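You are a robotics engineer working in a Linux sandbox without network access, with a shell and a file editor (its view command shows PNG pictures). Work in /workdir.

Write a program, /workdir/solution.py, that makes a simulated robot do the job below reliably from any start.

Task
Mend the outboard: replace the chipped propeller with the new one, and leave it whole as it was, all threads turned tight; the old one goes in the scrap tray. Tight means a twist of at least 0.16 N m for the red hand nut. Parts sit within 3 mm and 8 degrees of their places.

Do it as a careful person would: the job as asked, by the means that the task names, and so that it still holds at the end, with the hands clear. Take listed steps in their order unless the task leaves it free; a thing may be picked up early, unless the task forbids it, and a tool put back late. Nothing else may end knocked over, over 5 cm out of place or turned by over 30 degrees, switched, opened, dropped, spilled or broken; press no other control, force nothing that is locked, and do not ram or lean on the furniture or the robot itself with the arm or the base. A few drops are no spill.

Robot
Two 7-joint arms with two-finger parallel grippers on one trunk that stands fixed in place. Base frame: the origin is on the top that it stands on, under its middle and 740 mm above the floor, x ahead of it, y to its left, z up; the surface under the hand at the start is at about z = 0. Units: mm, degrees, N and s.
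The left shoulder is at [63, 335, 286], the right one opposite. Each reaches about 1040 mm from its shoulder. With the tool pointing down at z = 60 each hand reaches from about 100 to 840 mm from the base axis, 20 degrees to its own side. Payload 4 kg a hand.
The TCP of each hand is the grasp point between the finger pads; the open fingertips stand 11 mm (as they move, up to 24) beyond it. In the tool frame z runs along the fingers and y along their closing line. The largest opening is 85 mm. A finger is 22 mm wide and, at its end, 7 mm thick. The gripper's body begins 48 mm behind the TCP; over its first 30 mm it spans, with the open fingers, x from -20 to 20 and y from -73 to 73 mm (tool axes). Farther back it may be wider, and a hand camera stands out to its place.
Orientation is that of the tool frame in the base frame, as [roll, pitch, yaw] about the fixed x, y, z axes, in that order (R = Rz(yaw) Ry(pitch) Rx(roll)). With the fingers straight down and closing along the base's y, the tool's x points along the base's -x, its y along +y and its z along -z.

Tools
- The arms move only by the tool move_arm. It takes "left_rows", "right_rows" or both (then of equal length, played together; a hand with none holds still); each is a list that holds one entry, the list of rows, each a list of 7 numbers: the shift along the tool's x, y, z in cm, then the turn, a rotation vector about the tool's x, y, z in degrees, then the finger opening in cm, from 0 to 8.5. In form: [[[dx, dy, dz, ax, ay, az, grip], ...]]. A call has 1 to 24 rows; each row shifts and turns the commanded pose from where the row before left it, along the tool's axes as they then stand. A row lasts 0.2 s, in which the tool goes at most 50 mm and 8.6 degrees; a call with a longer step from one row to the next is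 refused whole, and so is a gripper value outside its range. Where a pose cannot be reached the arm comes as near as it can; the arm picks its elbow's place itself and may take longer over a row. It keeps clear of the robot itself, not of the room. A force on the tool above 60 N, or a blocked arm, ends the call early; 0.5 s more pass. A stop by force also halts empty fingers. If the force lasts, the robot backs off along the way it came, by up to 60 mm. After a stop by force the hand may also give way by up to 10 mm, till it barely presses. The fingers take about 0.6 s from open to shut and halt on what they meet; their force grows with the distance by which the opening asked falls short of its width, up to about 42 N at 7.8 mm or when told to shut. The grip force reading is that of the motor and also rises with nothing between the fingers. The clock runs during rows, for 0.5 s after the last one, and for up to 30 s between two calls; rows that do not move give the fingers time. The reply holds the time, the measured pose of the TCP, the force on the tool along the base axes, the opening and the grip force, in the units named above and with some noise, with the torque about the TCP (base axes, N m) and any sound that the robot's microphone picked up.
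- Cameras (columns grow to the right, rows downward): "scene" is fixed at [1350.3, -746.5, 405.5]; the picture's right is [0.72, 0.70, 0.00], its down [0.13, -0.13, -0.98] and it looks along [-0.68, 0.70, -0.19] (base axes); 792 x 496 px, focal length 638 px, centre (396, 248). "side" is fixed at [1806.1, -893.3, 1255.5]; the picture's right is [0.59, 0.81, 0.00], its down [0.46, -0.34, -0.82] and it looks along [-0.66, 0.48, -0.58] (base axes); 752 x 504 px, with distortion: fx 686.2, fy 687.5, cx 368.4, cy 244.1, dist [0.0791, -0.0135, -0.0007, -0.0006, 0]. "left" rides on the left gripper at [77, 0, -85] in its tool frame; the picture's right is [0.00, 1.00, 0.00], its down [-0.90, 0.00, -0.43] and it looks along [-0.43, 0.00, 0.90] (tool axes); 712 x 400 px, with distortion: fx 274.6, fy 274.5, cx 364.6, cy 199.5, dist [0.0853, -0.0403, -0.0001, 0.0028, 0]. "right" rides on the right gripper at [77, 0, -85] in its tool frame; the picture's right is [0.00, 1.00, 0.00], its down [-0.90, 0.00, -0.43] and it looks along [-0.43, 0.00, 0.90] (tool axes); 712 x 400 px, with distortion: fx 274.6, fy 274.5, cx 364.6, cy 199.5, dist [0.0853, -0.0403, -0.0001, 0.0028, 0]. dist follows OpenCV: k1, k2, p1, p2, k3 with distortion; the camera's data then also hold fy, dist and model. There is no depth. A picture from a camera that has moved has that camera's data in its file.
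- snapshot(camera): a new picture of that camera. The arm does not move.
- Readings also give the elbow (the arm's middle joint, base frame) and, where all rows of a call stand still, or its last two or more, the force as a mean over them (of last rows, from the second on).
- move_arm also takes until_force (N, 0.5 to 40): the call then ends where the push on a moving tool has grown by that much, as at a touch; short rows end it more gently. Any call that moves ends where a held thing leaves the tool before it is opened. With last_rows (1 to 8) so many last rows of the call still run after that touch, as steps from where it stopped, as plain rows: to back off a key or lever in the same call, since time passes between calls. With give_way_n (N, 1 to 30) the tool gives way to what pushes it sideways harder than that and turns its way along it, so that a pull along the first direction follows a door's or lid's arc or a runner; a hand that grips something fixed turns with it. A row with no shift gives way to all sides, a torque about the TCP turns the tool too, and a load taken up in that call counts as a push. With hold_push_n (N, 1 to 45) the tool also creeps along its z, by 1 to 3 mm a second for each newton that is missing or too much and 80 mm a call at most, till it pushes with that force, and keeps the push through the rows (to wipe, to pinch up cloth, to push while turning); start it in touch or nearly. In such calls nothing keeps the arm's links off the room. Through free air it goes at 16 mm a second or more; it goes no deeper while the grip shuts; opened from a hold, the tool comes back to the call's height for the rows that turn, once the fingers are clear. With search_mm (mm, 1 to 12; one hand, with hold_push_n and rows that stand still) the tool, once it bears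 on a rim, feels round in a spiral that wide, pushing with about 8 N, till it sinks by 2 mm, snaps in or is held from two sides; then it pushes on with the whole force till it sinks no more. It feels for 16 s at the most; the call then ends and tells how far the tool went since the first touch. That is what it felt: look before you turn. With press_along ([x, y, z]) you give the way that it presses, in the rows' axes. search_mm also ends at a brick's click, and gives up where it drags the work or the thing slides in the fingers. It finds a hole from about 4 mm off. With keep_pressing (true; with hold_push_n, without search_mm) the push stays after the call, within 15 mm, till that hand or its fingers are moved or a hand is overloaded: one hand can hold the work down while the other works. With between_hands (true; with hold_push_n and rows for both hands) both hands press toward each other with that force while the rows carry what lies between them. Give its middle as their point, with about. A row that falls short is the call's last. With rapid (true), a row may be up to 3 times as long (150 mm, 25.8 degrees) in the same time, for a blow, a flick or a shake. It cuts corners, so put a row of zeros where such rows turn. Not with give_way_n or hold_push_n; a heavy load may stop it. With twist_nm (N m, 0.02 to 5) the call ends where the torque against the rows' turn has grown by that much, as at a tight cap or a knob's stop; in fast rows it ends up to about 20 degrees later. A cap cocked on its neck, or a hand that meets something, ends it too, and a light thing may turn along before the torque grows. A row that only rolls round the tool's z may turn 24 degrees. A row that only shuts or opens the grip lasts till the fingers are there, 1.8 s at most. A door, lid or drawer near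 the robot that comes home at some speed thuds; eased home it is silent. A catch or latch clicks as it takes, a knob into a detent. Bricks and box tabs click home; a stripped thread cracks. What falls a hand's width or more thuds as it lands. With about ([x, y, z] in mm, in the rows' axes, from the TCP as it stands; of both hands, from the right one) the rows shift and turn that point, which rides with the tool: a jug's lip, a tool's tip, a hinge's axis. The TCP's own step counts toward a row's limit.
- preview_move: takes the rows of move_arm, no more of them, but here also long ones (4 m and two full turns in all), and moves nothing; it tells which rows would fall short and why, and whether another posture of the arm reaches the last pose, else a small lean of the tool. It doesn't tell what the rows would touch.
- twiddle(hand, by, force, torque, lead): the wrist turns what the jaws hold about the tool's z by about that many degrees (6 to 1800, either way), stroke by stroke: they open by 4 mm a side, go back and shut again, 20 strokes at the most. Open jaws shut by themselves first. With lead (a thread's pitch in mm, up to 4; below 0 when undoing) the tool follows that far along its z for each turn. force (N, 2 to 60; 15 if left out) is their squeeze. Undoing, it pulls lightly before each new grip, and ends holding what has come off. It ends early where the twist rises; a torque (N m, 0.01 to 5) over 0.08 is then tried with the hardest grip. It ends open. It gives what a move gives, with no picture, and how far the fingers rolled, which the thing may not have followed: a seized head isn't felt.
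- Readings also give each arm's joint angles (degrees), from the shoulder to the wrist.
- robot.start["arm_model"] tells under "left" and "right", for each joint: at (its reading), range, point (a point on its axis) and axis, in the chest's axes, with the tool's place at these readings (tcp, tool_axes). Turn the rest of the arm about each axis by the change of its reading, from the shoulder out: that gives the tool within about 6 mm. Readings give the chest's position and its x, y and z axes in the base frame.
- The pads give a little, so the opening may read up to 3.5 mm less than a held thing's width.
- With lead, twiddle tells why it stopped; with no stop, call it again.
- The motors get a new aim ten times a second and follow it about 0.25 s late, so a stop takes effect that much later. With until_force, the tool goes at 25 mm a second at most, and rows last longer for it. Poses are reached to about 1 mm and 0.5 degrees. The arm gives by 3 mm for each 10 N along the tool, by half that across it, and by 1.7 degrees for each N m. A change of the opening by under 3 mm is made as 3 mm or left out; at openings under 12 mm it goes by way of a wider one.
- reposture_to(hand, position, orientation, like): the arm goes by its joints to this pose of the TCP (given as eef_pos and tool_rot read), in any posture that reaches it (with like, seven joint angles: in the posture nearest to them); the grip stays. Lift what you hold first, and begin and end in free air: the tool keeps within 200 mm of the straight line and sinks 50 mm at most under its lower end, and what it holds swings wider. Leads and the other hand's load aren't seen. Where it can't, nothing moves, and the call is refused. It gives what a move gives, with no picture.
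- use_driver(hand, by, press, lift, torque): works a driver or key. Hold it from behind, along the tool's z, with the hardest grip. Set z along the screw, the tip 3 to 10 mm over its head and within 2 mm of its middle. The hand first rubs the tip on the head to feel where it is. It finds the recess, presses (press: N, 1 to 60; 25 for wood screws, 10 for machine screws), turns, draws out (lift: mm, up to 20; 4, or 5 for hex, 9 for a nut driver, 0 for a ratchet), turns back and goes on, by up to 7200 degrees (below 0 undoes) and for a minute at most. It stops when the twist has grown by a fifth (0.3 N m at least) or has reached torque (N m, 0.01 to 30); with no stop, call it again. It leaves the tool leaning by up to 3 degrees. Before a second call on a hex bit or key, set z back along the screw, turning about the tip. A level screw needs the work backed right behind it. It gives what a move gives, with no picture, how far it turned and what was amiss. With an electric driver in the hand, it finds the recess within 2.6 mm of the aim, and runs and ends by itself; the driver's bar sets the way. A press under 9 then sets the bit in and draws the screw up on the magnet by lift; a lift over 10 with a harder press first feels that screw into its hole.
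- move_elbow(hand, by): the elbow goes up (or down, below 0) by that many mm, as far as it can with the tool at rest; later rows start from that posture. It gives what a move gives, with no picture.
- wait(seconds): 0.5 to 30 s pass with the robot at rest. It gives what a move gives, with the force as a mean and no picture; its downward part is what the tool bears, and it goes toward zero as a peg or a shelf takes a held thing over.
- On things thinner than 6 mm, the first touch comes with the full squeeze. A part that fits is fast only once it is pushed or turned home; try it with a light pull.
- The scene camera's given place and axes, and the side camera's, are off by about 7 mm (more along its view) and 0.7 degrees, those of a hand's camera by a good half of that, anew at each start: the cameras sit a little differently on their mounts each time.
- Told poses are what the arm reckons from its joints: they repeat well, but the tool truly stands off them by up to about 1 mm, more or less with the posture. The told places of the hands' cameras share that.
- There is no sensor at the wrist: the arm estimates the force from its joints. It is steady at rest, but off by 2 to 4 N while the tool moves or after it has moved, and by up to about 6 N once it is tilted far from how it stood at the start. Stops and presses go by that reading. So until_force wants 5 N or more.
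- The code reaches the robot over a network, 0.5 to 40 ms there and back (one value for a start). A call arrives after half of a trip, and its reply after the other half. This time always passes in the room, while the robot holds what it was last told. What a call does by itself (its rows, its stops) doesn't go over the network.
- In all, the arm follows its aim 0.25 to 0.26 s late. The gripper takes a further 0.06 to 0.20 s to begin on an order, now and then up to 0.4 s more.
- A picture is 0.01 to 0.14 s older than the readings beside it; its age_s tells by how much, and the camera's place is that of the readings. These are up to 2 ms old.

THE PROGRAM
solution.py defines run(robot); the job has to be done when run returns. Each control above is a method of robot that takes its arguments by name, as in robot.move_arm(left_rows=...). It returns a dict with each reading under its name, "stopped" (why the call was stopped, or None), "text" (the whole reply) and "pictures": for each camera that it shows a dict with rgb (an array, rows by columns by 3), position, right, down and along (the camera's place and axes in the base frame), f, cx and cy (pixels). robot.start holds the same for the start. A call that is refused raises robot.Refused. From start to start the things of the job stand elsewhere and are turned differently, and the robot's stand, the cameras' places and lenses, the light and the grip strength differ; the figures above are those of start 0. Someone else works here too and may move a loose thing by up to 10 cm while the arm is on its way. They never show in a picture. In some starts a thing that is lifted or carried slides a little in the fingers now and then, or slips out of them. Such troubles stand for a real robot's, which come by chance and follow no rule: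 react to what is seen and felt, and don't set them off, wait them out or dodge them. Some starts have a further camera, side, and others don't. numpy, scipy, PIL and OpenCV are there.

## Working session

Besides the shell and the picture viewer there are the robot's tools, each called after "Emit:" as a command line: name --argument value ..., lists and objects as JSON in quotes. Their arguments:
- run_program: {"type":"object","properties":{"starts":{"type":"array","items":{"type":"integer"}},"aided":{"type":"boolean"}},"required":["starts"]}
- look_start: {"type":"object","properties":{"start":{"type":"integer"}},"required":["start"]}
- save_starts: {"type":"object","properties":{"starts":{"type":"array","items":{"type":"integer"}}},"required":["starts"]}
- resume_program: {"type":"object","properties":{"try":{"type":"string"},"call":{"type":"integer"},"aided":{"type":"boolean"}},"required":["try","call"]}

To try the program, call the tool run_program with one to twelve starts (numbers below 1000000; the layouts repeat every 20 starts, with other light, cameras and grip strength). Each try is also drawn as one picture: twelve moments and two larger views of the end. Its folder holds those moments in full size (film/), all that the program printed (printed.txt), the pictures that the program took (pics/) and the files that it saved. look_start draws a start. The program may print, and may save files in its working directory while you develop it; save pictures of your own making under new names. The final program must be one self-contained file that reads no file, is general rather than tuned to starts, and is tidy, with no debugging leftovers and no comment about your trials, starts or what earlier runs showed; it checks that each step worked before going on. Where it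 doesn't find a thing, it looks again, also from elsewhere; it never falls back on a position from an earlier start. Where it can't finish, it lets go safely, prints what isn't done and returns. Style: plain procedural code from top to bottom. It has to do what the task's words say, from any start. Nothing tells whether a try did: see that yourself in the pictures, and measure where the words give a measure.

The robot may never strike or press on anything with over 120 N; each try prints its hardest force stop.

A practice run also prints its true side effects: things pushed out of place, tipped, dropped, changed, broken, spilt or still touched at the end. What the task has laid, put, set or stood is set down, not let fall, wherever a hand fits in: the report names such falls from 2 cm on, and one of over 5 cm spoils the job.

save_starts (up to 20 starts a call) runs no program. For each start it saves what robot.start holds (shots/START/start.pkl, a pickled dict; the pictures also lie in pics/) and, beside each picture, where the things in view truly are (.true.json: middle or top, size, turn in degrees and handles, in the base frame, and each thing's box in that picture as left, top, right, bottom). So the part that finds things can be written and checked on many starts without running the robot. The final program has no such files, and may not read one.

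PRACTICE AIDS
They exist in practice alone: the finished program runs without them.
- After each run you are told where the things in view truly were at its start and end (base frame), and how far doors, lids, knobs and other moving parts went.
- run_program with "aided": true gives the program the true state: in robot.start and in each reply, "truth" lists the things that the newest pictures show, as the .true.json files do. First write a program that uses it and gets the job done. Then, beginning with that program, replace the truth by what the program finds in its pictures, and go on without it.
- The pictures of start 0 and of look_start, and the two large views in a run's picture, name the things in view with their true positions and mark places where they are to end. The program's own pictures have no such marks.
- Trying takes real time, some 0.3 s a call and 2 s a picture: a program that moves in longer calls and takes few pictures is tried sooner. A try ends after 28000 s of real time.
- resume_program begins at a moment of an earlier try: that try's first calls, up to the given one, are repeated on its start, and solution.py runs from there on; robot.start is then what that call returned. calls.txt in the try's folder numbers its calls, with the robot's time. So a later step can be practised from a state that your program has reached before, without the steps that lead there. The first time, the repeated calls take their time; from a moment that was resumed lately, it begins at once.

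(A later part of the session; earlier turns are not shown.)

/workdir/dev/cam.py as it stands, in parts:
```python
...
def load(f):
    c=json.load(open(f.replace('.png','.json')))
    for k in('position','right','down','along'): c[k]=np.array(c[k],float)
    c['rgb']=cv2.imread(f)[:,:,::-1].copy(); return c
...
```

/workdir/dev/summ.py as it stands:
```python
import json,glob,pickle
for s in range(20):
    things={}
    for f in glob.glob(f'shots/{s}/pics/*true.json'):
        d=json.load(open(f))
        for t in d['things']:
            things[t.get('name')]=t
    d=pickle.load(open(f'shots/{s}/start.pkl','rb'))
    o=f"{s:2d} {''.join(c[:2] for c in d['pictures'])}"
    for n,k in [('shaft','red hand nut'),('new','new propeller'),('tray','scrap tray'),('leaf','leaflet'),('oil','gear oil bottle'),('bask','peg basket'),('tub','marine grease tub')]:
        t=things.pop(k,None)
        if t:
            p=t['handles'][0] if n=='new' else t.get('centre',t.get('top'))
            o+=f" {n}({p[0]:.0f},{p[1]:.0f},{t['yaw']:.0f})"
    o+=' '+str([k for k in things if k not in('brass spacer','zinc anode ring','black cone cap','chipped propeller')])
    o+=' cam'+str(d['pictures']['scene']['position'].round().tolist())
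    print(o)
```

```bash
cd /workdir; python3 dev/summ.py; cat shots/0/pics/*right*.true.json | head -120; ls shots/0 shots/0/pics
```

```text
 0 scrilesi shaft(550,30,0) new(396,-145,26) tray(825,-54,-31) oil(370,410,0) [] cam[1350.0, -746.0, 406.0]
 1 scrilesi shaft(330,150,-90) new(489,409,45) tray(300,-108,-83) leaf(649,-117,-88) [] cam[-277.0, -542.0, 574.0]
 2 scrilesi shaft(600,-20,0) new(421,-102,-79) tray(848,-92,-6) oil(420,360,0) bask(240,-280,-9) tub(300,340,0) [] cam[1318.0, -684.0, 516.0]
 3 scrilesi shaft(550,30,0) new(194,107,25) tray(832,30,-5) oil(370,410,0) tub(250,390,0) [] cam[1408.0, -565.0, 422.0]
 4 scrilesi shaft(230,250,-90) new(258,562,-144) tray(231,9,-94) leaf(545,-116,-86) [] cam[-306.0, -1398.0, 804.0]
 5 scrilesi shaft(550,-70,0) new(354,-64,-108) tray(868,-115,32) oil(370,310,0) tub(250,290,0) [] cam[1427.0, -563.0, 562.0]
 6 scrilesi shaft(600,-70,0) new(257,-51,-46) tray(912,-170,-1) oil(420,310,0) bask(240,-330,-9) tub(300,290,0) [] cam[1580.0, -323.0, 535.0]
 7 scrilesi shaft(600,-20,0) new(412,-72,-166) tray(880,-99,20) oil(420,360,0) bask(240,-280,-9) tub(300,340,0) [] cam[1252.0, -761.0, 624.0]
 8 scrilesi shaft(600,-20,0) new(348,-75,150) tray(820,-121,-15) oil(420,360,0) bask(240,-280,-9) tub(300,340,0) [] cam[1421.0, -724.0, 493.0]
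 9 scrilesi shaft(330,150,-90) new(422,435,56) tray(339,-80,-87) leaf(597,-166,-87) [] cam[734.0, 942.0, 493.0]
10 scrilesi shaft(280,100,-90) new(319,307,178) tray(280,-163,-101) leaf(595,-170,-97) [] cam[-32.0, 1232.0, 550.0]
11 scrilesi shaft(600,-20,0) new(238,17,-61) tray(934,-86,33) oil(420,360,0) bask(240,-280,-9) tub(300,340,0) [] cam[1460.0, -564.0, 687.0]
12 scrilesi shaft(600,30,0) new(210,168,-120) tray(862,-62,-14) oil(420,410,0) tub(300,390,0) [] cam[1376.0, -421.0, 604.0]
13 scrilesi shaft(330,250,-90) new(369,460,107) tray(221,-40,-74) leaf(620,-54,-97) [] cam[-607.0, -733.0, 578.0]
14 scrilesi shaft(330,250,-90) new(322,482,-96) tray(254,-75,-112) leaf(559,-127,-89) [] cam[-210.0, 910.0, 598.0]
15 scrilesi shaft(550,30,0) new(514,-185,-87) tray(843,-23,19) oil(370,410,0) bask(190,-230,-9) [] cam[1796.0, -566.0, 786.0]
16 scrilesi shaft(550,-70,0) new(294,-84,-24) tray(814,-48,21) oil(370,310,0) bask(190,-330,-9) [] cam[1270.0, -687.0, 546.0]
17 scrilesi shaft(600,-70,0) new(423,28,-178) tray(888,-55,-6) oil(420,310,0) bask(240,-330,-9) tub(300,290,0) [] cam[1166.0, -789.0, 549.0]
18 scrilesi shaft(330,150,-90) new(353,460,84) tray(275,-122,-110) leaf(610,-197,-99) [] cam[-54.0, 996.0, 498.0]
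19 scrilesi shaft(330,250,-90) new(411,504,-127) tray(239,-39,-65) leaf(671,44,-91) [] cam[-209.0, 1362.0, 564.0]
{"time_s": 0.0, "things": [{"name": "new propeller", "centre": [406.0, -156.0, 26.0], "size": [150.0, 140.0, 52.0], "yaw": 26.0, "tilt": 0, "foot_top_z": [0.0, 52.0], "handles": [[396.0, -145.0, 44.0]], "box": [327, 93, 402, 169]}, {"name": "brass spacer", "centre": [550.0, 30.0, 176.0], "size": [30.0, 30.0, 12.0], "yaw": 0.0, "tilt": 0, "foot_top_z": [170.0, 182.0]}, {"name": "zinc anode ring", "centre": [550.0, 30.0, 188.0], "size": [39.0, 39.0, 11.0], "yaw": 0.0, "tilt": 0, "foot_top_z": [182.0, 193.0]}, {"name": "red hand nut", "centre": [550.0, 30.0, 201.0], "size": [34.0, 34.0, 16.0], "yaw": 0.0, "tilt": 0, "foot_top_z": [193.0, 209.0]}, {"name": "black cone cap", "centre": [550.0, 30.0, 225.0], "size": [28.0, 28.0, 30.0], "yaw": 0.0, "tilt": 0, "foot_top_z": [210.0, 240.0]}, {"name": "chipped propeller", "centre": [554.0, 16.0, 144.0], "size": [150.0, 140.0, 52.0], "yaw": 0.0, "tilt": 0, "foot_top_z": [118.0, 170.0], "handles": [[550.0, 30.0, 162.0]], "box": [418, 204, 505, 255]}, {"name": "scrap tray", "top": [825.0, -54.0, 4.0], "size": [234.0, 234.0], "yaw": -31.0}, {"name": "gear oil bottle", "centre": [370.0, 410.0, 96.0], "size": [60.0, 60.0, 192.0], "yaw": 0.0, "tilt": 0, "foot_top_z": [0.0, 192.0], "box": [645, 104, 783, 162]}]}shots/0:
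pics
start.pkl

shots/0/pics:
000_left.json
000_left.png
000_left.true.json
000_right.json
000_right.png
000_right.true.json
000_scene.json
000_scene.png
000_scene.true.json
000_side.json
000_side.png
000_side.true.json
```

View /workdir/start0/pics/000_scene.png

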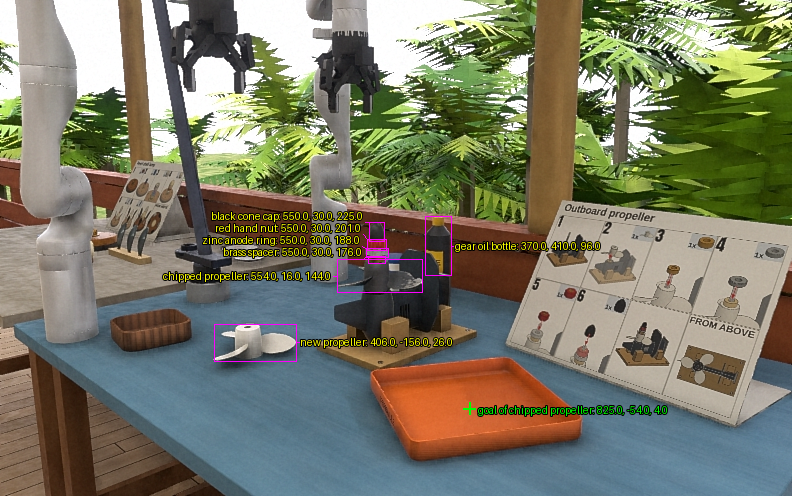

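View /workdir/start0/pics/000_right.png

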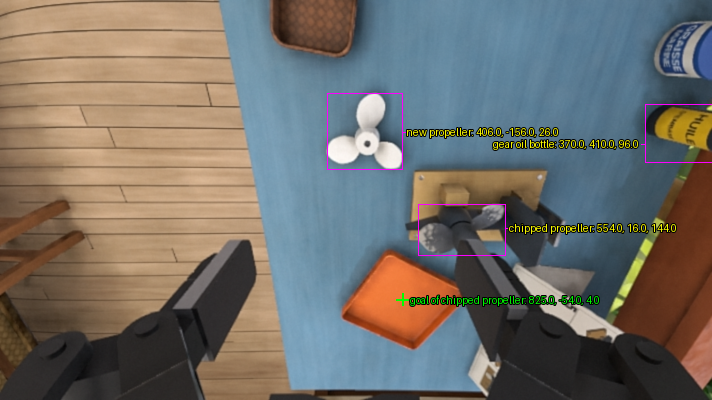

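View /workdir/dev/scenes0.png

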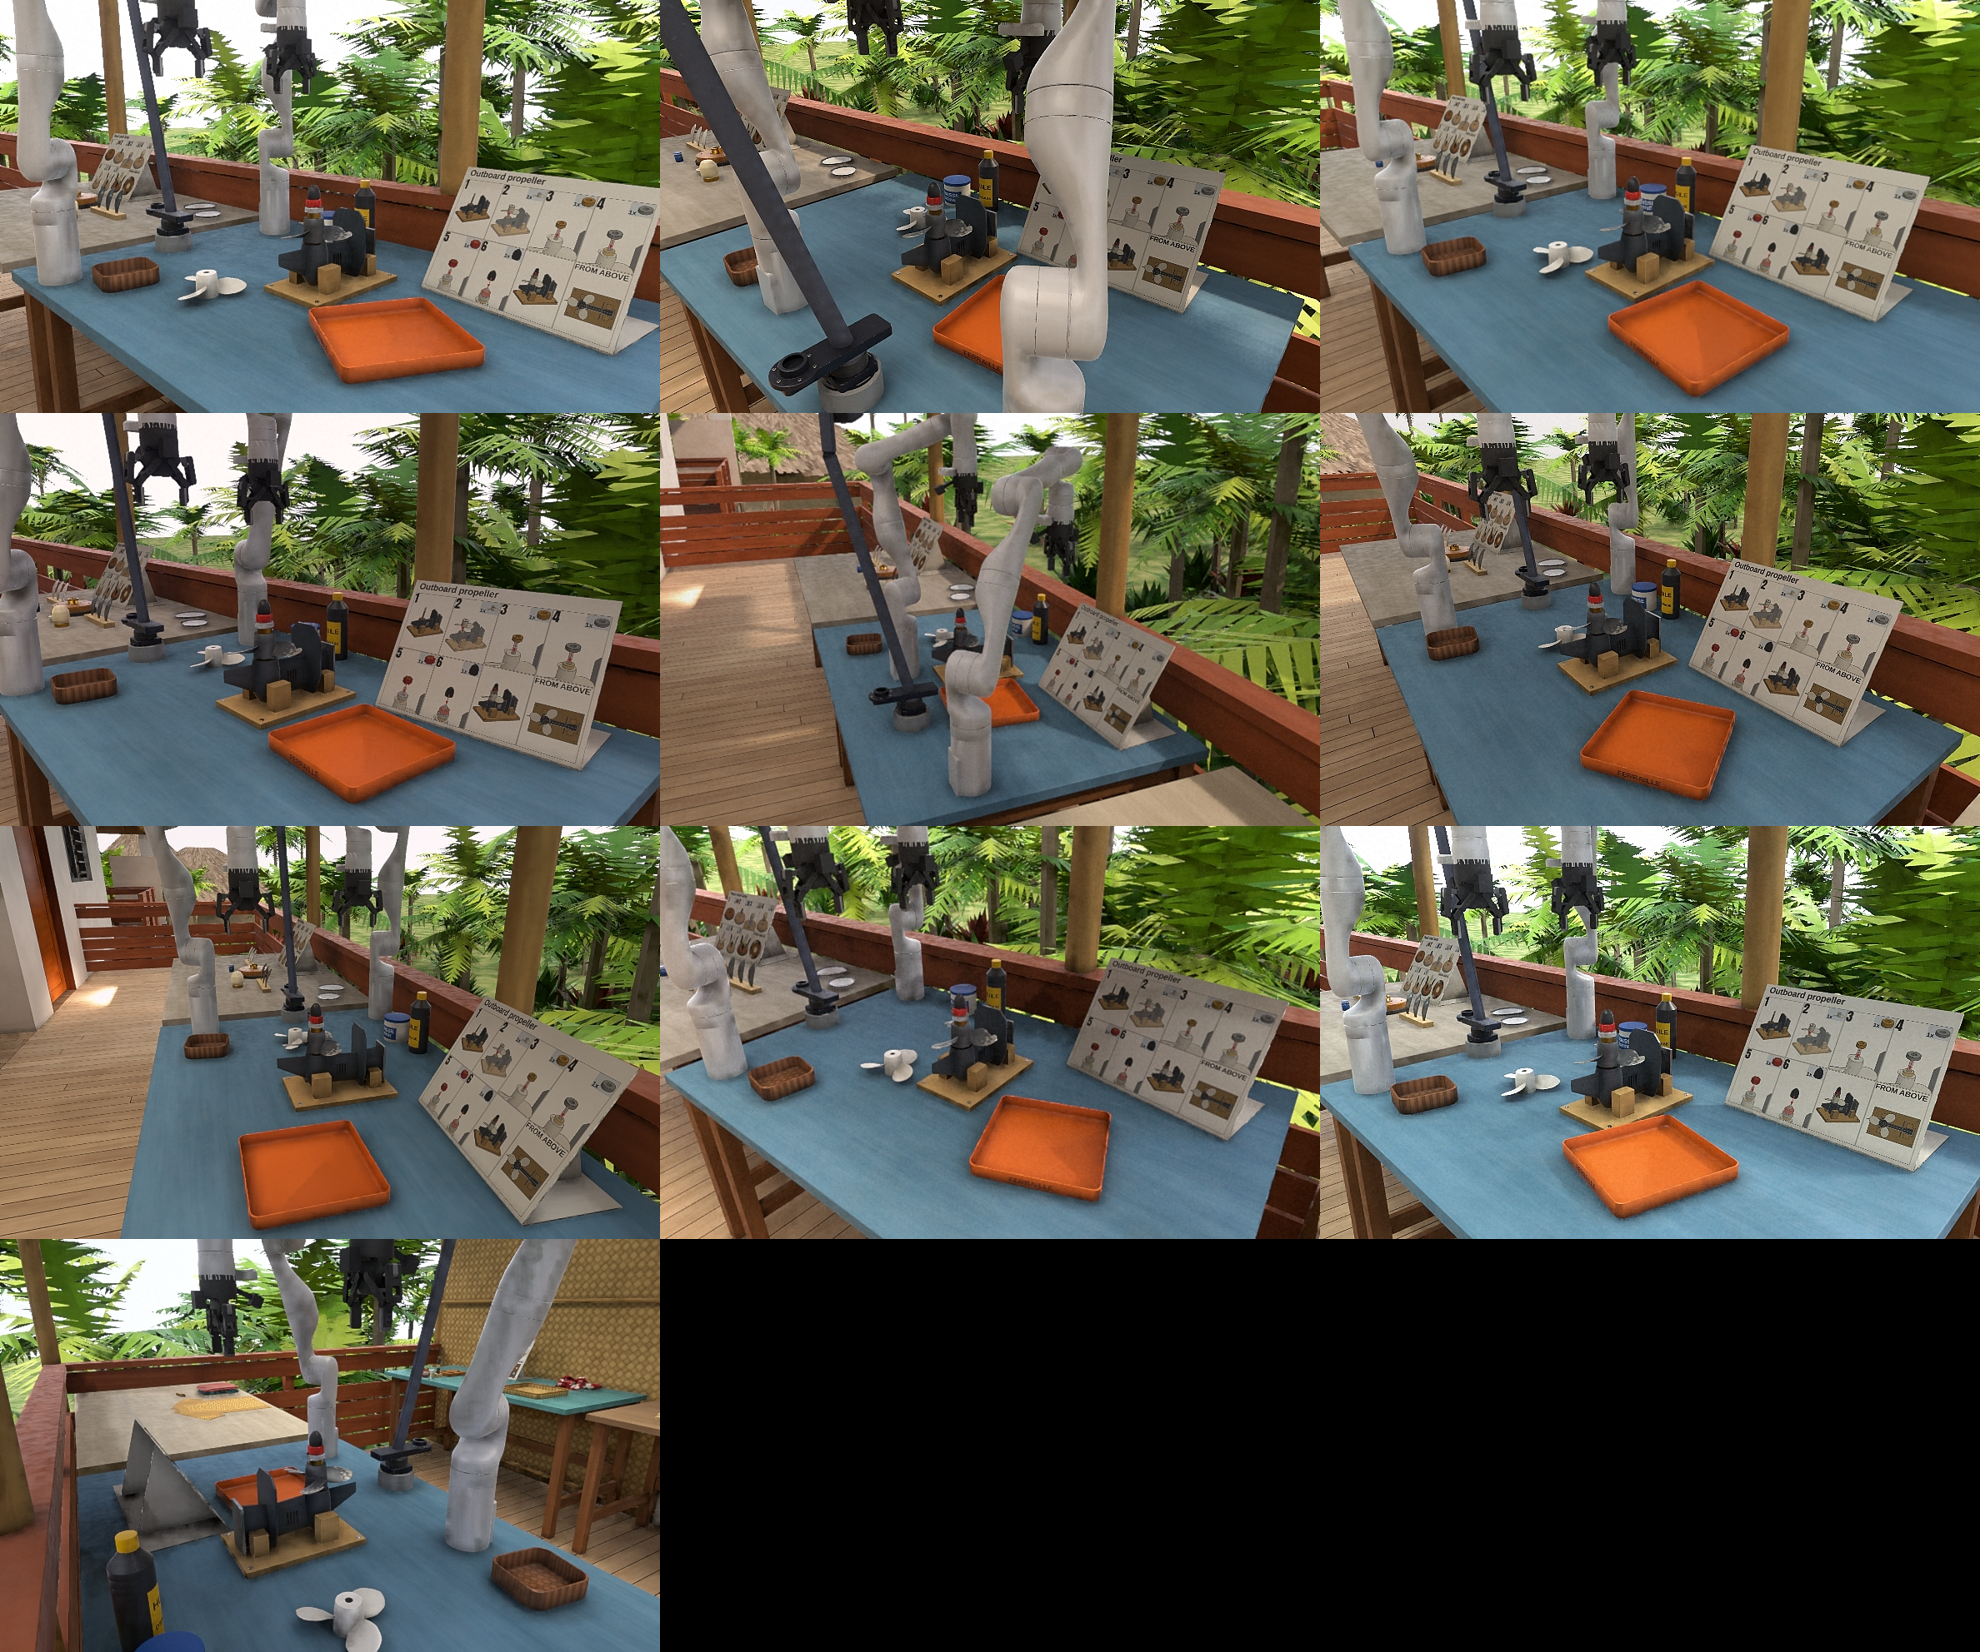

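```bash
cd /workdir; df -h . | tail -1; free -g | head -2; ls runs/007_start0 runs/007_start0/pics | head -60; cat runs/007_start0/pics/$(ls runs/007_start0/pics | grep right.json | tail -1); echo; tail -5 runs/007_start0/calls.txt | cut -c1-200; python3 -c "
import pickle
for s in range(20):
    d=pickle.load(open(f'shots/{s}/start.pkl','rb')); print(s,d['left_eef_pos'],d['left_tool_rot'],d['right_eef_pos'],d['right_tool_rot'],d['chest position'],list(d['pictures']))
print({k:v for k,v in d['pictures']['right'].items() if k!='rgb'}); print(d['arm_model'])
"
```

```text
/dev/vda        252G  1.6G   80G   2% /
               total        used        free      shared  buff/cache   available
Mem:               3           0           3           0           0           3
runs/007_start0:
calls.txt
film
film.png
pics
printed.txt
solution.py

runs/007_start0/pics:
047_right.json
047_right.png
053_right.json
053_right.png
056_right.json
056_right.png
061_right.json
061_right.png
068_right.json
068_right.png
073_right.json
073_right.png
077_right.json
077_right.png
082_right.json
082_right.png
088_right.json
088_right.png
094_right.json
094_right.png
097_right.json
097_right.png
101_right.json
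101_right.png
104_right.json
104_right.png
112_right.json
112_right.png
{"position": [607.4, 78.3, 382.8], "right": [0.6425, -0.7663, 0.0009], "down": [-0.6922, -0.58, 0.4295], "along": [-0.3287, -0.2766, -0.9031], "f": 274.6, "cx": 364.6, "cy": 199.5, "fy": 274.5, "dist": [0.0853, -0.0403, -0.0001, 0.0028, 0], "model": "radial", "age_s": 0.029}
90 375.7 s move_arm
91 377.8 s move_arm
92 380.0 s move_arm
93 382.1 s move_arm
94 382.1 s snapshot
0 [339.7, 161.7, 443.4] [-180.0, 0.0, -180.0] [343.5, -153.3, 473.7] [-180.0, 0.0, 180.0] [0.2, -0.0, 285.8] ['scene', 'right', 'left', 'side']
1 [286.5, 243.1, 507.6] [180.0, 0.0, 180.0] [459.1, -26.2, 395.5] [179.9, 0.0, 180.0] [-0.2, 0.0, 285.8] ['scene', 'right', 'left', 'side']
2 [348.6, 142.0, 415.5] [180.0, 0.0, 180.0] [340.8, -158.9, 395.1] [-180.0, 0.1, 180.0] [-0.1, -0.1, 285.8] ['scene', 'right', 'left', 'side']
3 [317.8, 201.5, 395.2] [180.0, 0.1, 180.0] [364.9, -89.3, 439.7] [180.0, -0.1, -179.9] [0.1, -0.0, 285.9] ['scene', 'right', 'left', 'side']
4 [261.0, 270.4, 512.6] [180.0, 0.0, 179.8] [459.1, 27.4, 395.5] [179.9, 0.0, 180.0] [0.2, -0.0, 285.9] ['scene', 'right', 'left', 'side']
5 [368.2, 77.9, 395.0] [180.0, 0.0, -180.0] [410.1, -208.6, 395.4] [180.0, 0.0, 179.9] [0.1, -0.0, 285.8] ['scene', 'right', 'left', 'side']
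6 [356.7, 118.8, 395.0] [180.0, 0.0, 180.0] [412.8, -202.7, 395.0] [179.9, -0.1, 180.0] [0.1, -0.2, 285.8] ['scene', 'right', 'left', 'side']
7 [362.2, 102.4, 395.3] [180.0, 0.0, -180.0] [338.9, -163.6, 416.7] [180.0, 0.0, -180.0] [-0.2, -0.1, 285.8] ['scene', 'right', 'left', 'side']
8 [361.9, 100.6, 394.3] [179.9, -0.2, 180.0] [340.8, -160.7, 395.1] [180.0, 0.1, 179.9] [-0.0, -0.1, 285.7] ['scene', 'right', 'left', 'side']
9 [275.3, 256.4, 455.3] [-180.0, -0.1, -180.0] [458.7, -30.7, 395.0] [180.0, 0.0, 180.0] [-0.1, -0.2, 285.9] ['scene', 'right', 'left', 'side']
10 [299.3, 227.6, 460.7] [-179.9, 0.1, 179.8] [369.5, -70.4, 428.9] [180.0, 0.0, 180.0] [0.2, -0.1, 285.7] ['scene', 'right', 'left', 'side']
11 [336.3, 169.1, 430.1] [-179.9, 0.0, -179.9] [330.6, -179.7, 394.2] [180.0, -0.1, 179.9] [-0.0, 0.1, 285.9] ['scene', 'right', 'left', 'side']
12 [342.2, 157.6, 395.6] [-180.0, 0.1, -179.9] [361.0, -106.5, 457.3] [179.9, 0.0, -179.9] [-0.0, -0.1, 286.0] ['scene', 'right', 'left', 'side']
13 [319.6, 439.8, 435.5] [179.5, 0.0, 180.0] [454.2, 72.2, 395.4] [179.9, 0.0, -180.0] [-0.2, 0.0, 285.7] ['scene', 'right', 'left', 'side']
14 [298.9, 349.6, 469.6] [180.0, 0.0, -180.0] [372.6, 51.4, 444.9] [-180.0, 0.0, 180.0] [0.2, 0.1, 285.5] ['scene', 'right', 'left', 'side']
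15 [359.4, 112.0, 395.3] [180.0, 0.0, 180.0] [348.3, -142.7, 395.0] [180.0, 0.0, 180.0] [-0.1, 0.1, 285.7] ['scene', 'right', 'left', 'side']
16 [364.5, 94.2, 429.6] [179.9, 0.1, 180.0] [342.5, -156.9, 395.2] [180.0, 0.1, 179.9] [-0.0, -0.2, 285.8] ['scene', 'right', 'left', 'side']
17 [354.0, 125.7, 440.3] [180.0, -0.1, 180.0] [329.2, -182.3, 395.2] [-180.0, 0.0, -180.0] [-0.0, 0.3, 285.9] ['scene', 'right', 'left', 'side']
18 [259.5, 272.9, 498.1] [179.9, 0.0, -179.9] [458.5, 38.2, 395.2] [180.0, 0.0, 179.9] [-0.2, 0.2, 285.8] ['scene', 'right', 'left', 'side']
19 [318.2, 440.8, 452.5] [-180.0, 0.0, -180.0] [454.8, 70.0, 395.1] [180.0, 0.0, -180.0] [0.0, 0.1, 285.7] ['scene', 'right', 'left', 'side']
{'position': array([378.1,  70. , 478.5]), 'right': array([7.e-04, 1.e+00, 2.e-04]), 'down': array([ 9.024e-01, -8.000e-04,  4.308e-01]), 'along': array([ 4.308e-01, -2.000e-04, -9.024e-01]), 'f': 274.6, 'cx': 364.6, 'cy': 199.5, 'fy': 274.5, 'dist': array([ 0.0853, -0.0403, -0.0001,  0.0028,  0.    ]), 'model': 'radial', 'age_s': 0.09}
{'left': {'at': [-37.78, -3.6, -12.88, 83.18, -0.82, 100.32, -155.27], 'range': [[-175.0, 175.0], [-126.0, 126.0], [-175.0, 175.0], [2.0, 145.0], [-175.0, 175.0], [-117.0, 117.0], [-175.0, 175.0]], 'point': [[60.0, 330.0, -128.3], [56.7, 334.2, 0.0], [42.3, 331.2, 210.0], [34.6, 317.3, 419.9], [223.4, 397.5, 457.2], [318.1, 441.0, 476.2], [318.2, 440.8, 308.7]], 'axis': [[0.0, 0.0, -1.0], [-0.6126, 0.7904, 0.0], [-0.0497, -0.0385, 0.998], [-0.4214, 0.9068, 0.014], [0.8932, 0.4123, 0.1794], [-0.4191, 0.9079, -0.0001], [0.0002, -0.0001, -1.0]], 'slides': [False, False, False, False, False, False, False], 'tcp': [318.3, 440.8, 166.7], 'tool_axes': [[-1.0, -0.0008, -0.0002], [-0.0008, 1.0, -0.0001], [0.0002, -0.0001, -1.0]]}, 'right': {'at': [45.6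, 38.14, 1.04, 35.63, -0.63, 106.22, 135.06], 'range': [[-175.0, 175.0], [-126.0, 126.0], [-175.0, 175.0], [2.0, 145.0], [-175.0, 175.0], [-117.0, 117.0], [-175.0, 175.0]], 'point': [[60.0, -330.0, -128.3], [63.8, -333.8, 0.0], [159.3, -245.4, 165.5], [245.7, -148.0, 330.9], [382.8, -2.1, 389.1], [454.7, 69.9, 418.7], [454.6, 70.0, 251.3]], 'axis': [[0.0, 0.0, 1.0], [-0.7144, 0.6997, 0.0], [-0.4321, -0.4412, -0.7865], [-0.7043, 0.7098, -0.0112], [-0.6793, -0.6785, -0.2796], [-0.7066, 0.7077, -0.0006], [-0.0006, 0.0002, 1.0]], 'slides': [False, False, False, False, False, False, False], 'tcp': [454.7, 70.0, 109.2], 'tool_axes': [[-1.0, -0.0002, -0.0006], [-0.0002, 1.0, -0.0002], [0.0006, -0.0002, -1.0]]}}
```

```bash
cd /workdir; python3 dev/mont.py dev/m.png 4 $(for s in 1 4 9 10 13 19; do echo shots/$s/pics/000_right.png shots/$s/pics/000_left.png; done) $(for s in 11 12 15 16; do echo shots/$s/pics/000_right.png shots/$s/pics/000_left.png; done); cat dev/mont.py
```

```text
import sys
from PIL import Image, ImageDraw
out=sys.argv[1]; cols=int(sys.argv[2]); fs=sys.argv[3:]
ims=[Image.open(f).convert('RGB') for f in fs]
w=max(i.width for i in ims);h=max(i.height for i in ims)
W=Image.new('RGB',(cols*w,((len(ims)+cols-1)//cols)*h))
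for k,(i,f) in enumerate(zip(ims,fs)):
    ImageDraw.Draw(i).text((3,3),f[-28:],fill=(255,255,0))
    W.paste(i,((k%cols)*w,(k//cols)*h))
W.save(out)
```

View /workdir/dev/m.png

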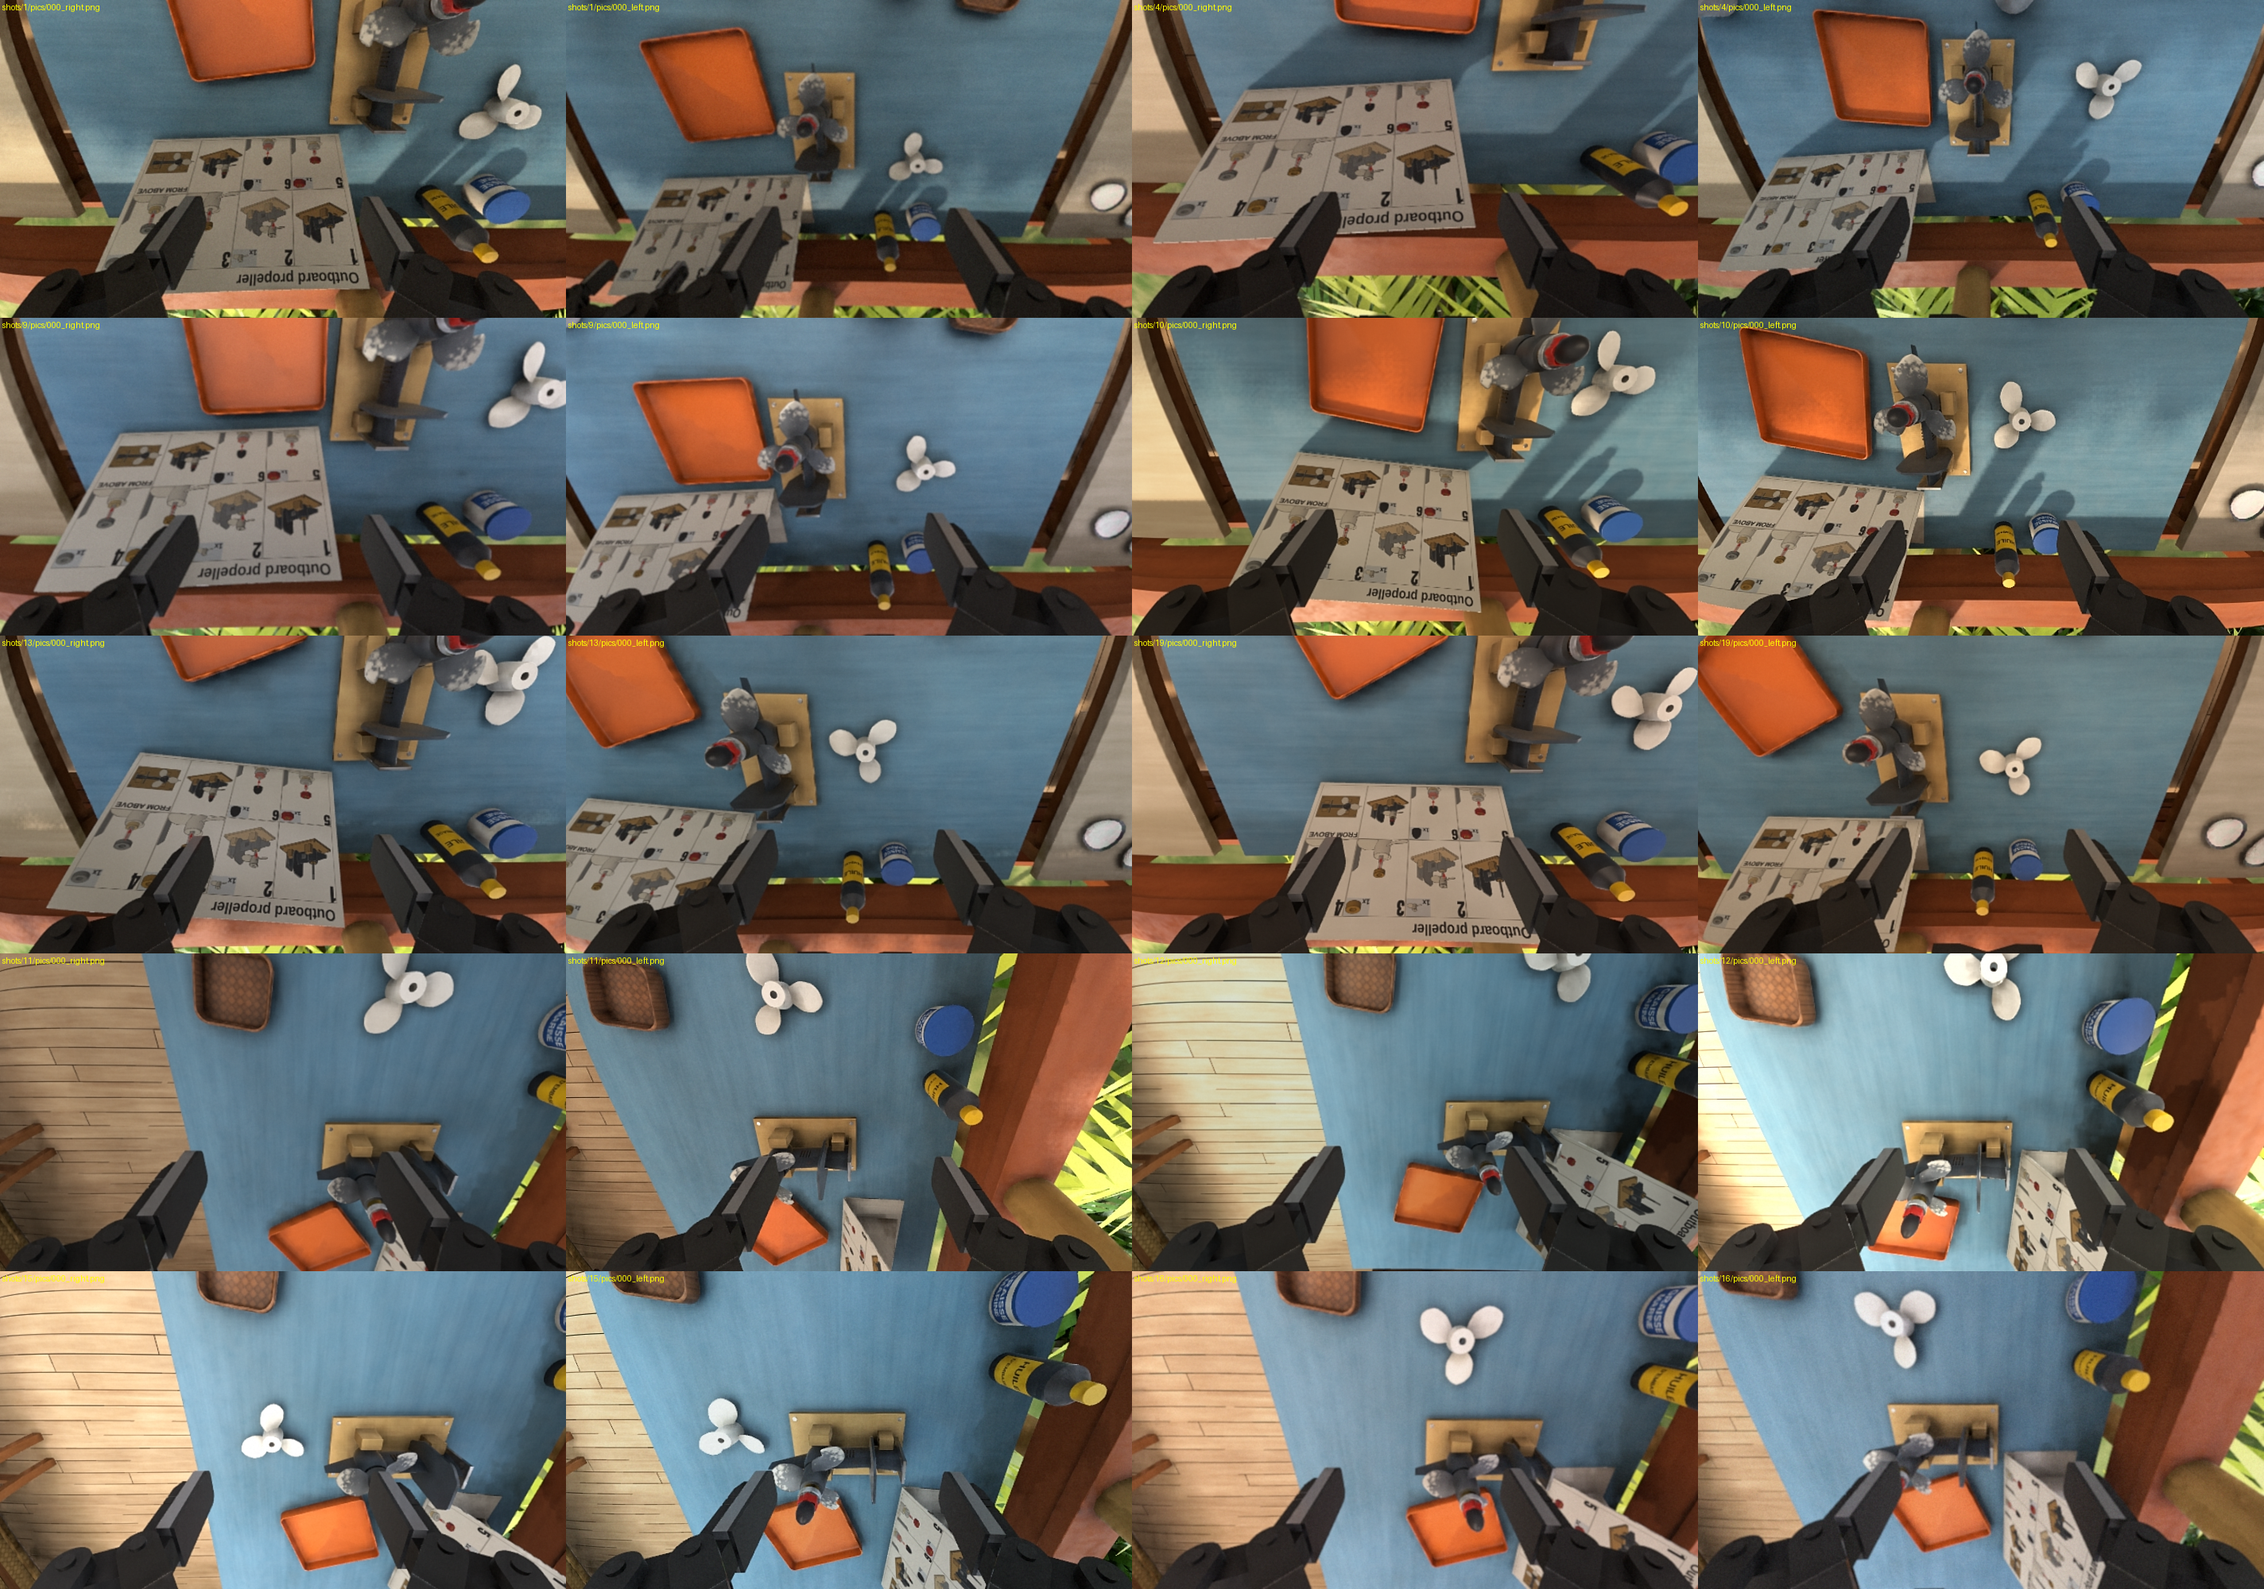

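```bash
cd /workdir; for r in 009 011; do echo == $r; sed -n '/^def run/,$p' runs/${r}_start0/solution.py | head -70; done; head -c 5000 runs/011_start0/printed.txt
```

```text
== 009
def run(robot):
    init(robot)
    h='right'; sh=np.array([550,30.]); psi=45
    S['grip'][h]=0
    def trial(name,ztop,zend,offs):
        for o in offs:
            p=sh+o
            go(h,[*p,ztop],psi,step=10,still=2); brief(f'{name} off {o} top',h,name)
            go(h,[*p,zend],step=5,until_force=8); brief('      end',h,name)
            go(h,[*pose(h)[0][:2],ztop],step=10)
    trial('chipped propeller',290,176,[(0,0),(1.5,0),(0,1.5),(-2.5,0),(0,-2.5),(4,0)])
    xy=[330,130]
    go(h,[*xy,300]); go(h,[*xy,75]); go(h,[*xy,50],step=2,until_force=5); jaws(h,70); go(h,[*xy,150])
    for name,xy,zg,zt,turn,offs in [('new propeller',[396,-145],62,180,26,[]),('brass spacer',[621,-229],25,195,0,[(1.5,0),(0,1.5),(-2.5,0),(4,0)]),('zinc anode ring',[540,-230],24,206,0,[(-2.5,0)]),('red hand nut',[631,-149],25,224,0,[(1.5,0),(0,1.5),(-2.5,0),(0,-2.5)])]:
        go(h,[*pose(h)[0][:2],300]); go(h,[*xy,300],psi+turn,grip=65); go(h,[*xy,zg],step=30,still=1); jaws(h,0); show('shut '+name,h)
        go(h,[*xy,zg+230],step=30); go(h,[*sh,zg+230],psi); 
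        trial(name,zg+228,zt-4,offs)
        go(h,[*sh,zg+228],still=1)
        go(h,[*sh,zt-8],step=4,until_force=6); brief('seat',h,name)
        if name!='red hand nut': jaws(h,65); tr(name)
    snap(h)
== 011
def run(robot):
    init(robot)
    h='right'; sh=np.array([550,30.]); psi=45
    S['grip'][h]=50
    go(h,[*sh,218.5],psi,still=2); b('open')
    roll(h,-6,3); b('free-'); roll(h,6,3); b('free+')
    jaws(h,0); b('shut')
    for i in range(8): roll(h,-2); b('undo')
    roll(h,-74,6); b('undo')
    for i in range(2): roll(h,35,4); b('do')
    for i in range(13): roll(h,2); b('do')
    roll(h,-66,4); b('undo'); jaws(h,50); roll(h,60,4)
    r=tw(h,by=360,lead=1.5,force=20,torque=0.3); b('tw .3')
    r=tw(h,by=90,lead=1.5,force=20,torque=0.3); b('tw .3')
    r=tw(h,by=90,lead=1.5,force=20,torque=0.45); b('tw .45')
    jaws(h,0)
    for i in range(16):
        r=roll(h,3); b('do')
        if 'crack' in r['text']: break
open yaw 45.0 z 218.0 Tz -0.1 Fz 0.2 gap 49.6 201.0 0.0  30.5
free- yaw 50.7 z 218.5 Tz -0.09 Fz 1.0 gap 49.6 201.0 0.0  32.3
free+ yaw 45.2 z 218.1 Tz -0.06 Fz 0.4 gap 49.6 201.0 0.0  34.0
shut yaw 45.2 z 218.2 Tz -0.07 Fz 0.5 gap 32.9 201.0 0.0  35.1
undo yaw 46.4 z 218.2 Tz -0.39 Fz 0.5 gap 32.9 201.0 1.0  36.4
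undo yaw 48.2 z 218.3 Tz -0.42 Fz 0.1 gap 32.9 201.0 3.0  37.8
undo yaw 50.4 z 218.3 Tz -0.35 Fz 0.6 gap 32.9 201.0 5.0  39.1
undo yaw 52.3 z 218.3 Tz -0.36 Fz 0.4 gap 32.9 201.0 7.0  40.4
undo yaw 54.3 z 218.3 Tz -0.32 Fz 0.5 gap 32.9 201.0 9.0  41.8
undo yaw 56.4 z 218.3 Tz -0.31 Fz -0.2 gap 32.9 201.0 11.0  43.1
undo yaw 58.6 z 218.3 Tz -0.28 Fz 0.3 gap 32.9 201.0 13.0  44.4
undo yaw 60.7 z 218.3 Tz -0.25 Fz -0.4 gap 32.9 201.0 15.0  45.7
undo yaw 134.9 z 218.4 Tz -0.08 Fz 2.3 gap 32.9 202.0 90.0  48.1
do yaw 99.8 z 218.3 Tz -0.06 Fz 0.5 gap 32.9 202.0 55.0  50.0
do yaw 65.2 z 218.1 Tz -0.02 Fz 0.8 gap 32.9 202.0 20.0  51.9
do yaw 63.2 z 218.1 Tz 0.02 Fz 0.8 gap 32.9 202.0 18.0  53.2
do yaw 61.2 z 218.1 Tz 0.07 Fz 0.4 gap 32.9 202.0 16.0  54.6
do yaw 59.1 z 218.1 Tz 0.14 Fz 0.7 gap 32.9 201.0 14.0  55.9
do yaw 57.4 z 218.1 Tz 0.1 Fz 1.0 gap 32.9 201.0 12.0  57.2
do yaw 55.5 z 218.1 Tz 0.19 Fz 1.2 gap 32.9 201.0 10.0  58.5
do yaw 53.4 z 218.1 Tz 0.13 Fz 1.8 gap 32.9 201.0 8.0  59.9
do yaw 51.5 z 218.1 Tz 0.14 Fz 1.7 gap 32.9 201.0 6.0  61.2
do yaw 49.6 z 218.1 Tz 0.16 Fz 1.5 gap 32.9 201.0 4.0  62.5
do yaw 47.4 z 218.0 Tz 0.24 Fz 1.8 gap 32.9 201.0 2.0  63.9
do yaw 45.5 z 218.0 Tz 0.17 Fz 1.6 gap 32.9 201.0 0.0  65.2
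do yaw 44.1 z 218.2 Tz 0.5 Fz 1.3 gap 32.9 201.0 0.0  66.5
do yaw 42.1 z 218.2 Tz 0.61 Fz 1.1 gap 33.2 201.0 0.0  67.8
do yaw 40.3 z 218.2 Tz 0.73 Fz 1.1 gap 33.2 201.0 0.0  69.2
undo yaw 104.9 z 218.4 Tz -0.05 Fz 0.2 gap 33.2 202.0 62.0  71.2
tw .3 yaw -23.8 z 217.1 Tz -0.17 Fz 0.5 gap 49.6 201.0 3.0 ['fingers rolled: 61.0', 'strokes: 3', 'stopped: the twist at the wrist rose to the torque asked for'] 88.3
tw .3 yaw -30.2 z 217.0 Tz -0.06 Fz 0.1 gap 50.8 201.0 2.0 ['fingers rolled: 2.0', 'strokes: 2', 'stopped: the twist at the wrist rose to the torque asked for'] 100.1
tw .45 yaw -45.8 z 217.0 Tz -0.16 Fz 0.1 gap 49.9 201.0 1.0 ['fingers rolled: 1.0', 'strokes: 2', 'stopped: the twist at the wrist rose to the torque asked for'] 112.5
do yaw -47.3 z 217.1 Tz 0.55 Fz 0.2 gap 33.2 201.0 0.0  115.5
do yaw -50.2 z 217.2 Tz 0.54 Fz 0.9 gap 33.5 201.0 0.0  116.8
do yaw -53.9 z 217.2 Tz 0.46 Fz 0.9 gap 33.5 201.0 0.0  118.2
do yaw -56.7 z 217.2 Tz 0.42 Fz 0.0 gap 34.1 201.0 0.0  119.5
do yaw -59.9 z 217.2 Tz 0.18 Fz 0.4 gap 34.1 201.0 0.0  120.8
do yaw -63.0 z 217.2 Tz 0.19 Fz 0.0 gap 34.1 201.0 0.0  122.1
do yaw -66.1 z 217.2 Tz 0.07 Fz 1.1 gap 33.5 201.0 0.0  123.5
do yaw -69.2 z 217.2 Tz 0.04 Fz 0.0 gap 33.5 201.0 0.0  124.8
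do yaw -72.4 z 217.1 Tz 0.09 Fz -0.3 gap 33.2 201.0 0.0  126.1
do yaw -74.6 z 217.1 Tz 0.48 Fz 0.4 gap 32.9 201.0 0.0  127.4
do yaw -77.5 z 217.0 Tz 0.65 Fz 0.7 gap 33.2 201.0 0.0  128.8
do yaw -80.1 z 217.0 Tz 0.62 Fz 0.3 gap 33.2 201.0 0.0  130.1
do yaw -83.7 z 217.1 Tz 0.34 Fz 1.2 gap 33.5 201.0 0.0  131.4
do yaw -86.7 z 217.0 Tz 0.3 Fz 1.1 gap 34.1 201.0 0.0  132.8
do yaw -89.8 z 217.1 Tz 0.26 Fz 0.8 gap 34.1 201.0 0.0  134.1
do yaw -93.1 z 216.9 Tz 0.16 Fz 1.2 gap 34.1 201.0 0.0  135.4
```

```bash
cd /workdir; for r in 006 010; do echo == $r; sed -n '/^def brief/,$p' runs/${r}_start0/solution.py | tail -n +5| head -50; done; head -c 3500 runs/010_start0/printed.txt;  python3 dev/mont.py dev/m.png 3 runs/007_start0/pics/0{47,53,56,61,68,73,77,82,88,94,97}_right.png runs/007_start0/pics/1{01,04,12}_right.png
```

```text
== 006
== 010
def run(robot):
    init(robot)
    h='right'; sh=np.array([550,30.]); psi=45
    S['grip'][h]=0
    for name,xy,zg,zt,turn,offs in [('brass spacer',[634,-226],25,195,0,[(1.5,0),(0,1.5),(-2.5,0),(4,0)]),('zinc anode ring',[540,-230],24,206,0,[(-2.5,0)]),('red hand nut',[631,-149],25,224,0,[(1.5,0),(0,1.5),(-2.5,0),(0,-2.5)])]:
        go(h,[*pose(h)[0][:2],300]); go(h,[*xy,300],psi+turn,grip=65); go(h,[*xy,zg],step=30,still=1); jaws(h,0); show('shut '+name,h)
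        go(h,[*xy,zg+230],step=30); go(h,[*sh,zg+230],psi); 
        for o in offs:
            p=sh+o
            go(h,[*p,zg+228],psi,step=10,still=2); brief(f'{name} off {o} top',h,name)
            r=go(h,[*p,zg+208],step=5,until_force=6); brief('      end',h,name)
            if r['stopped']:
                t=r['time_s']; r=play(h,[[0,0,0,0,0,0,0]]*3,hold_push_n=8,search_mm=4); sync(h); brief('      search',h,name); print(r['time_s']-t)
            go(h,[*pose(h)[0][:2],zg+228],step=10)
        go(h,[*sh,zg+228],still=1)
        go(h,[*sh,zt-8],step=4,until_force=6); brief('seat',h,name)
        if name!='red hand nut': jaws(h,65); tr(name)
    snap(h)
shut brass spacer t 463.9 [633.3, -225.3, 24.9] [180.0, 0.1, 44.7] F [0.6, 1.4, 0.1] T [-0.28, -0.03, -0.1] gap 0.0 31.4 j [7, 54, -6, 75, 6, 51, 30] 
brass spacer off (1.5, 0) top [552.2, 30.5, 254.0] F [1.2, 0.8, 0.7] Tz -0.12 gap 0.0  ([617.0, -261.0, 15.0], -106.0, 90) 
      end [551.9, 30.4, 244.7] F [0.1, 1.0, 1.2] Tz -0.06 gap 0.0 S ([617.0, -261.0, 15.0], -106.0, 90) 
      search [552.0, 30.9, 244.6] F [-1.2, -3.3, 8.9] Tz -0.02 gap 0.0  ([617.0, -261.0, 15.0], -106.0, 90) ['the right tool went since the first touch: [0.1, 0.5, 0.0]']
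17.19999999999999
brass spacer off (0, 1.5) top [548.9, 33.9, 247.5] F [0.2, 0.9, -0.3] Tz -0.15 gap 0.0  ([617.0, -261.0, 15.0], -106.0, 90) 
      end [549.2, 33.9, 244.8] F [0.2, 0.7, 1.2] Tz -0.02 gap 0.0 S ([617.0, -261.0, 15.0], -106.0, 90) 
  STOP stopped in row 3 (right hand): it sank and bears again, or is held from two sides; the commanded pose is now the measured one
      search [544.8, 39.9, 238.9] F [0.2, 0.5, 1.4] Tz -0.06 gap 0.0 S ([617.0, -261.0, 15.0], -106.0, 90) ['the right tool went since the first touch: [-4.4, 5.8, -5.8]']
6.699999999999989
brass spacer off (-2.5, 0) top [547.6, 30.4, 253.1] F [1.2, 1.5, 0.7] Tz -0.19 gap 0.0  ([617.0, -261.0, 15.0], -106.0, 90) 
      end [547.4, 30.4, 244.6] F [0.8, 0.6, 1.5] Tz -0.11 gap 0.0 S ([617.0, -261.0, 15.0], -106.0, 90) 
      search [548.9, 31.8, 244.4] F [-2.2, -0.7, 8.7] Tz -0.13 gap 0.0  ([617.0, -261.0, 15.0], -106.0, 90) ['the right tool went since the first touch: [1.7, 1.5, 0.0]']
17.100000000000023
brass spacer off (4, 0) top [554.6, 29.6, 247.0] F [0.6, 0.1, -0.3] Tz -0.14 gap 0.0  ([617.0, -261.0, 15.0], -106.0, 90) 
      end [554.4, 29.5, 244.7] F [0.7, -0.2, 0.5] Tz -0.07 gap 0.0 S ([617.0, -261.0, 15.0], -106.0, 90) 
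      search [556.0, 25.7, 244.7] F [-0.9, 3.9, 8.6] Tz -0.06 gap 0.0  ([617.0, -261.0, 15.0], -106.0, 90) ['the right tool went since the first touch: [1.6, -3.7, 0.0]']
17.100000000000023
seat [550.1, 26.5, 244.9] F [0.6, 0.6, 0.6] Tz 0.01 gap 0.0 S ([617.0, -261.0, 15.0], -106.0, 90) 
     TRUE ('brass spacer', [617.0, -261.0, 15.0], -106.0, 90)
shut zinc anode ring t 550.5 [540.7, -230.2, 24.8] [-180.0, 0.1, 45.0] F [1.1, 1.1, -0.3] T [-0.16, 0.1, -0.09] gap 37.5 41.6 j [8, 46, -5, 97, 6, 38, 28] 
zinc anode ring off (-2.5, 0) top [547.1, 30.5, 252.0] F [0.8, 1.2, -0.5] Tz -0.08 gap 37.5  ([547.0, 30.0, 233.0], 0.0, 0) 
      end [547.2, 30.7, 245.5] F [1.1, 0.3, 1.1] Tz -0.04 gap 37.5 S ([547.0, 30.0, 227.0], 0.0, 0) 
  STOP stopped in row 3 (right hand): it sank and bears again, or is held from two sides; the commanded pose is now the measured one
      search [549.3, 30.3, 194.3] F [0.3, 0.7, 1.7] Tz -0.03 gap 37.5 S ([549.0, 30.0, 176.0], 0.0, 0) ['the right tool went since the first touch: [2.3, -0.4, -51.1]']
5.600000000000023
seat [550.0, 29.9, 197.0] F [1.3, 0.5, 0.4] Tz 0.0 gap 37.5  ([550.0, 30.0, 178.0], 0.0, 0) 
     TRUE ('zinc anode ring', [550.0, 30.0, 176.0], 0.0, 0)
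shut red hand nut t 576.8 [630.8, -148.8, 24.1] [-179.9, -0.1, 45.1] F [1.4, 1.1, 1.4] T [-0.1, 0.05, -0.04] gap 33.2 41.3 j [14, 56, -7, 71, 7, 53, 23] 
red hand nut off (1.5, 0) top [552.0, 30.2, 251.8] F [0.1, 0.7, 0.5] Tz -0.1 gap 33.2  ([552.0, 30.0, 236.0], -5.0, 0) 
      end [551.9, 30.4, 244.6] F [0.4, 1.0, -1.0] Tz -0.04 gap 33.2 S ([551.0, 30.0, 229.0], -4.0, 1) 
      search [550.6, 30.5, 226.0] F [1.4, -2.8, 7.2] Tz -0.05 gap 32.9  ([550.0, 30.0, 210.0], -4.0, 0) ['the right tool went since the first touc
```

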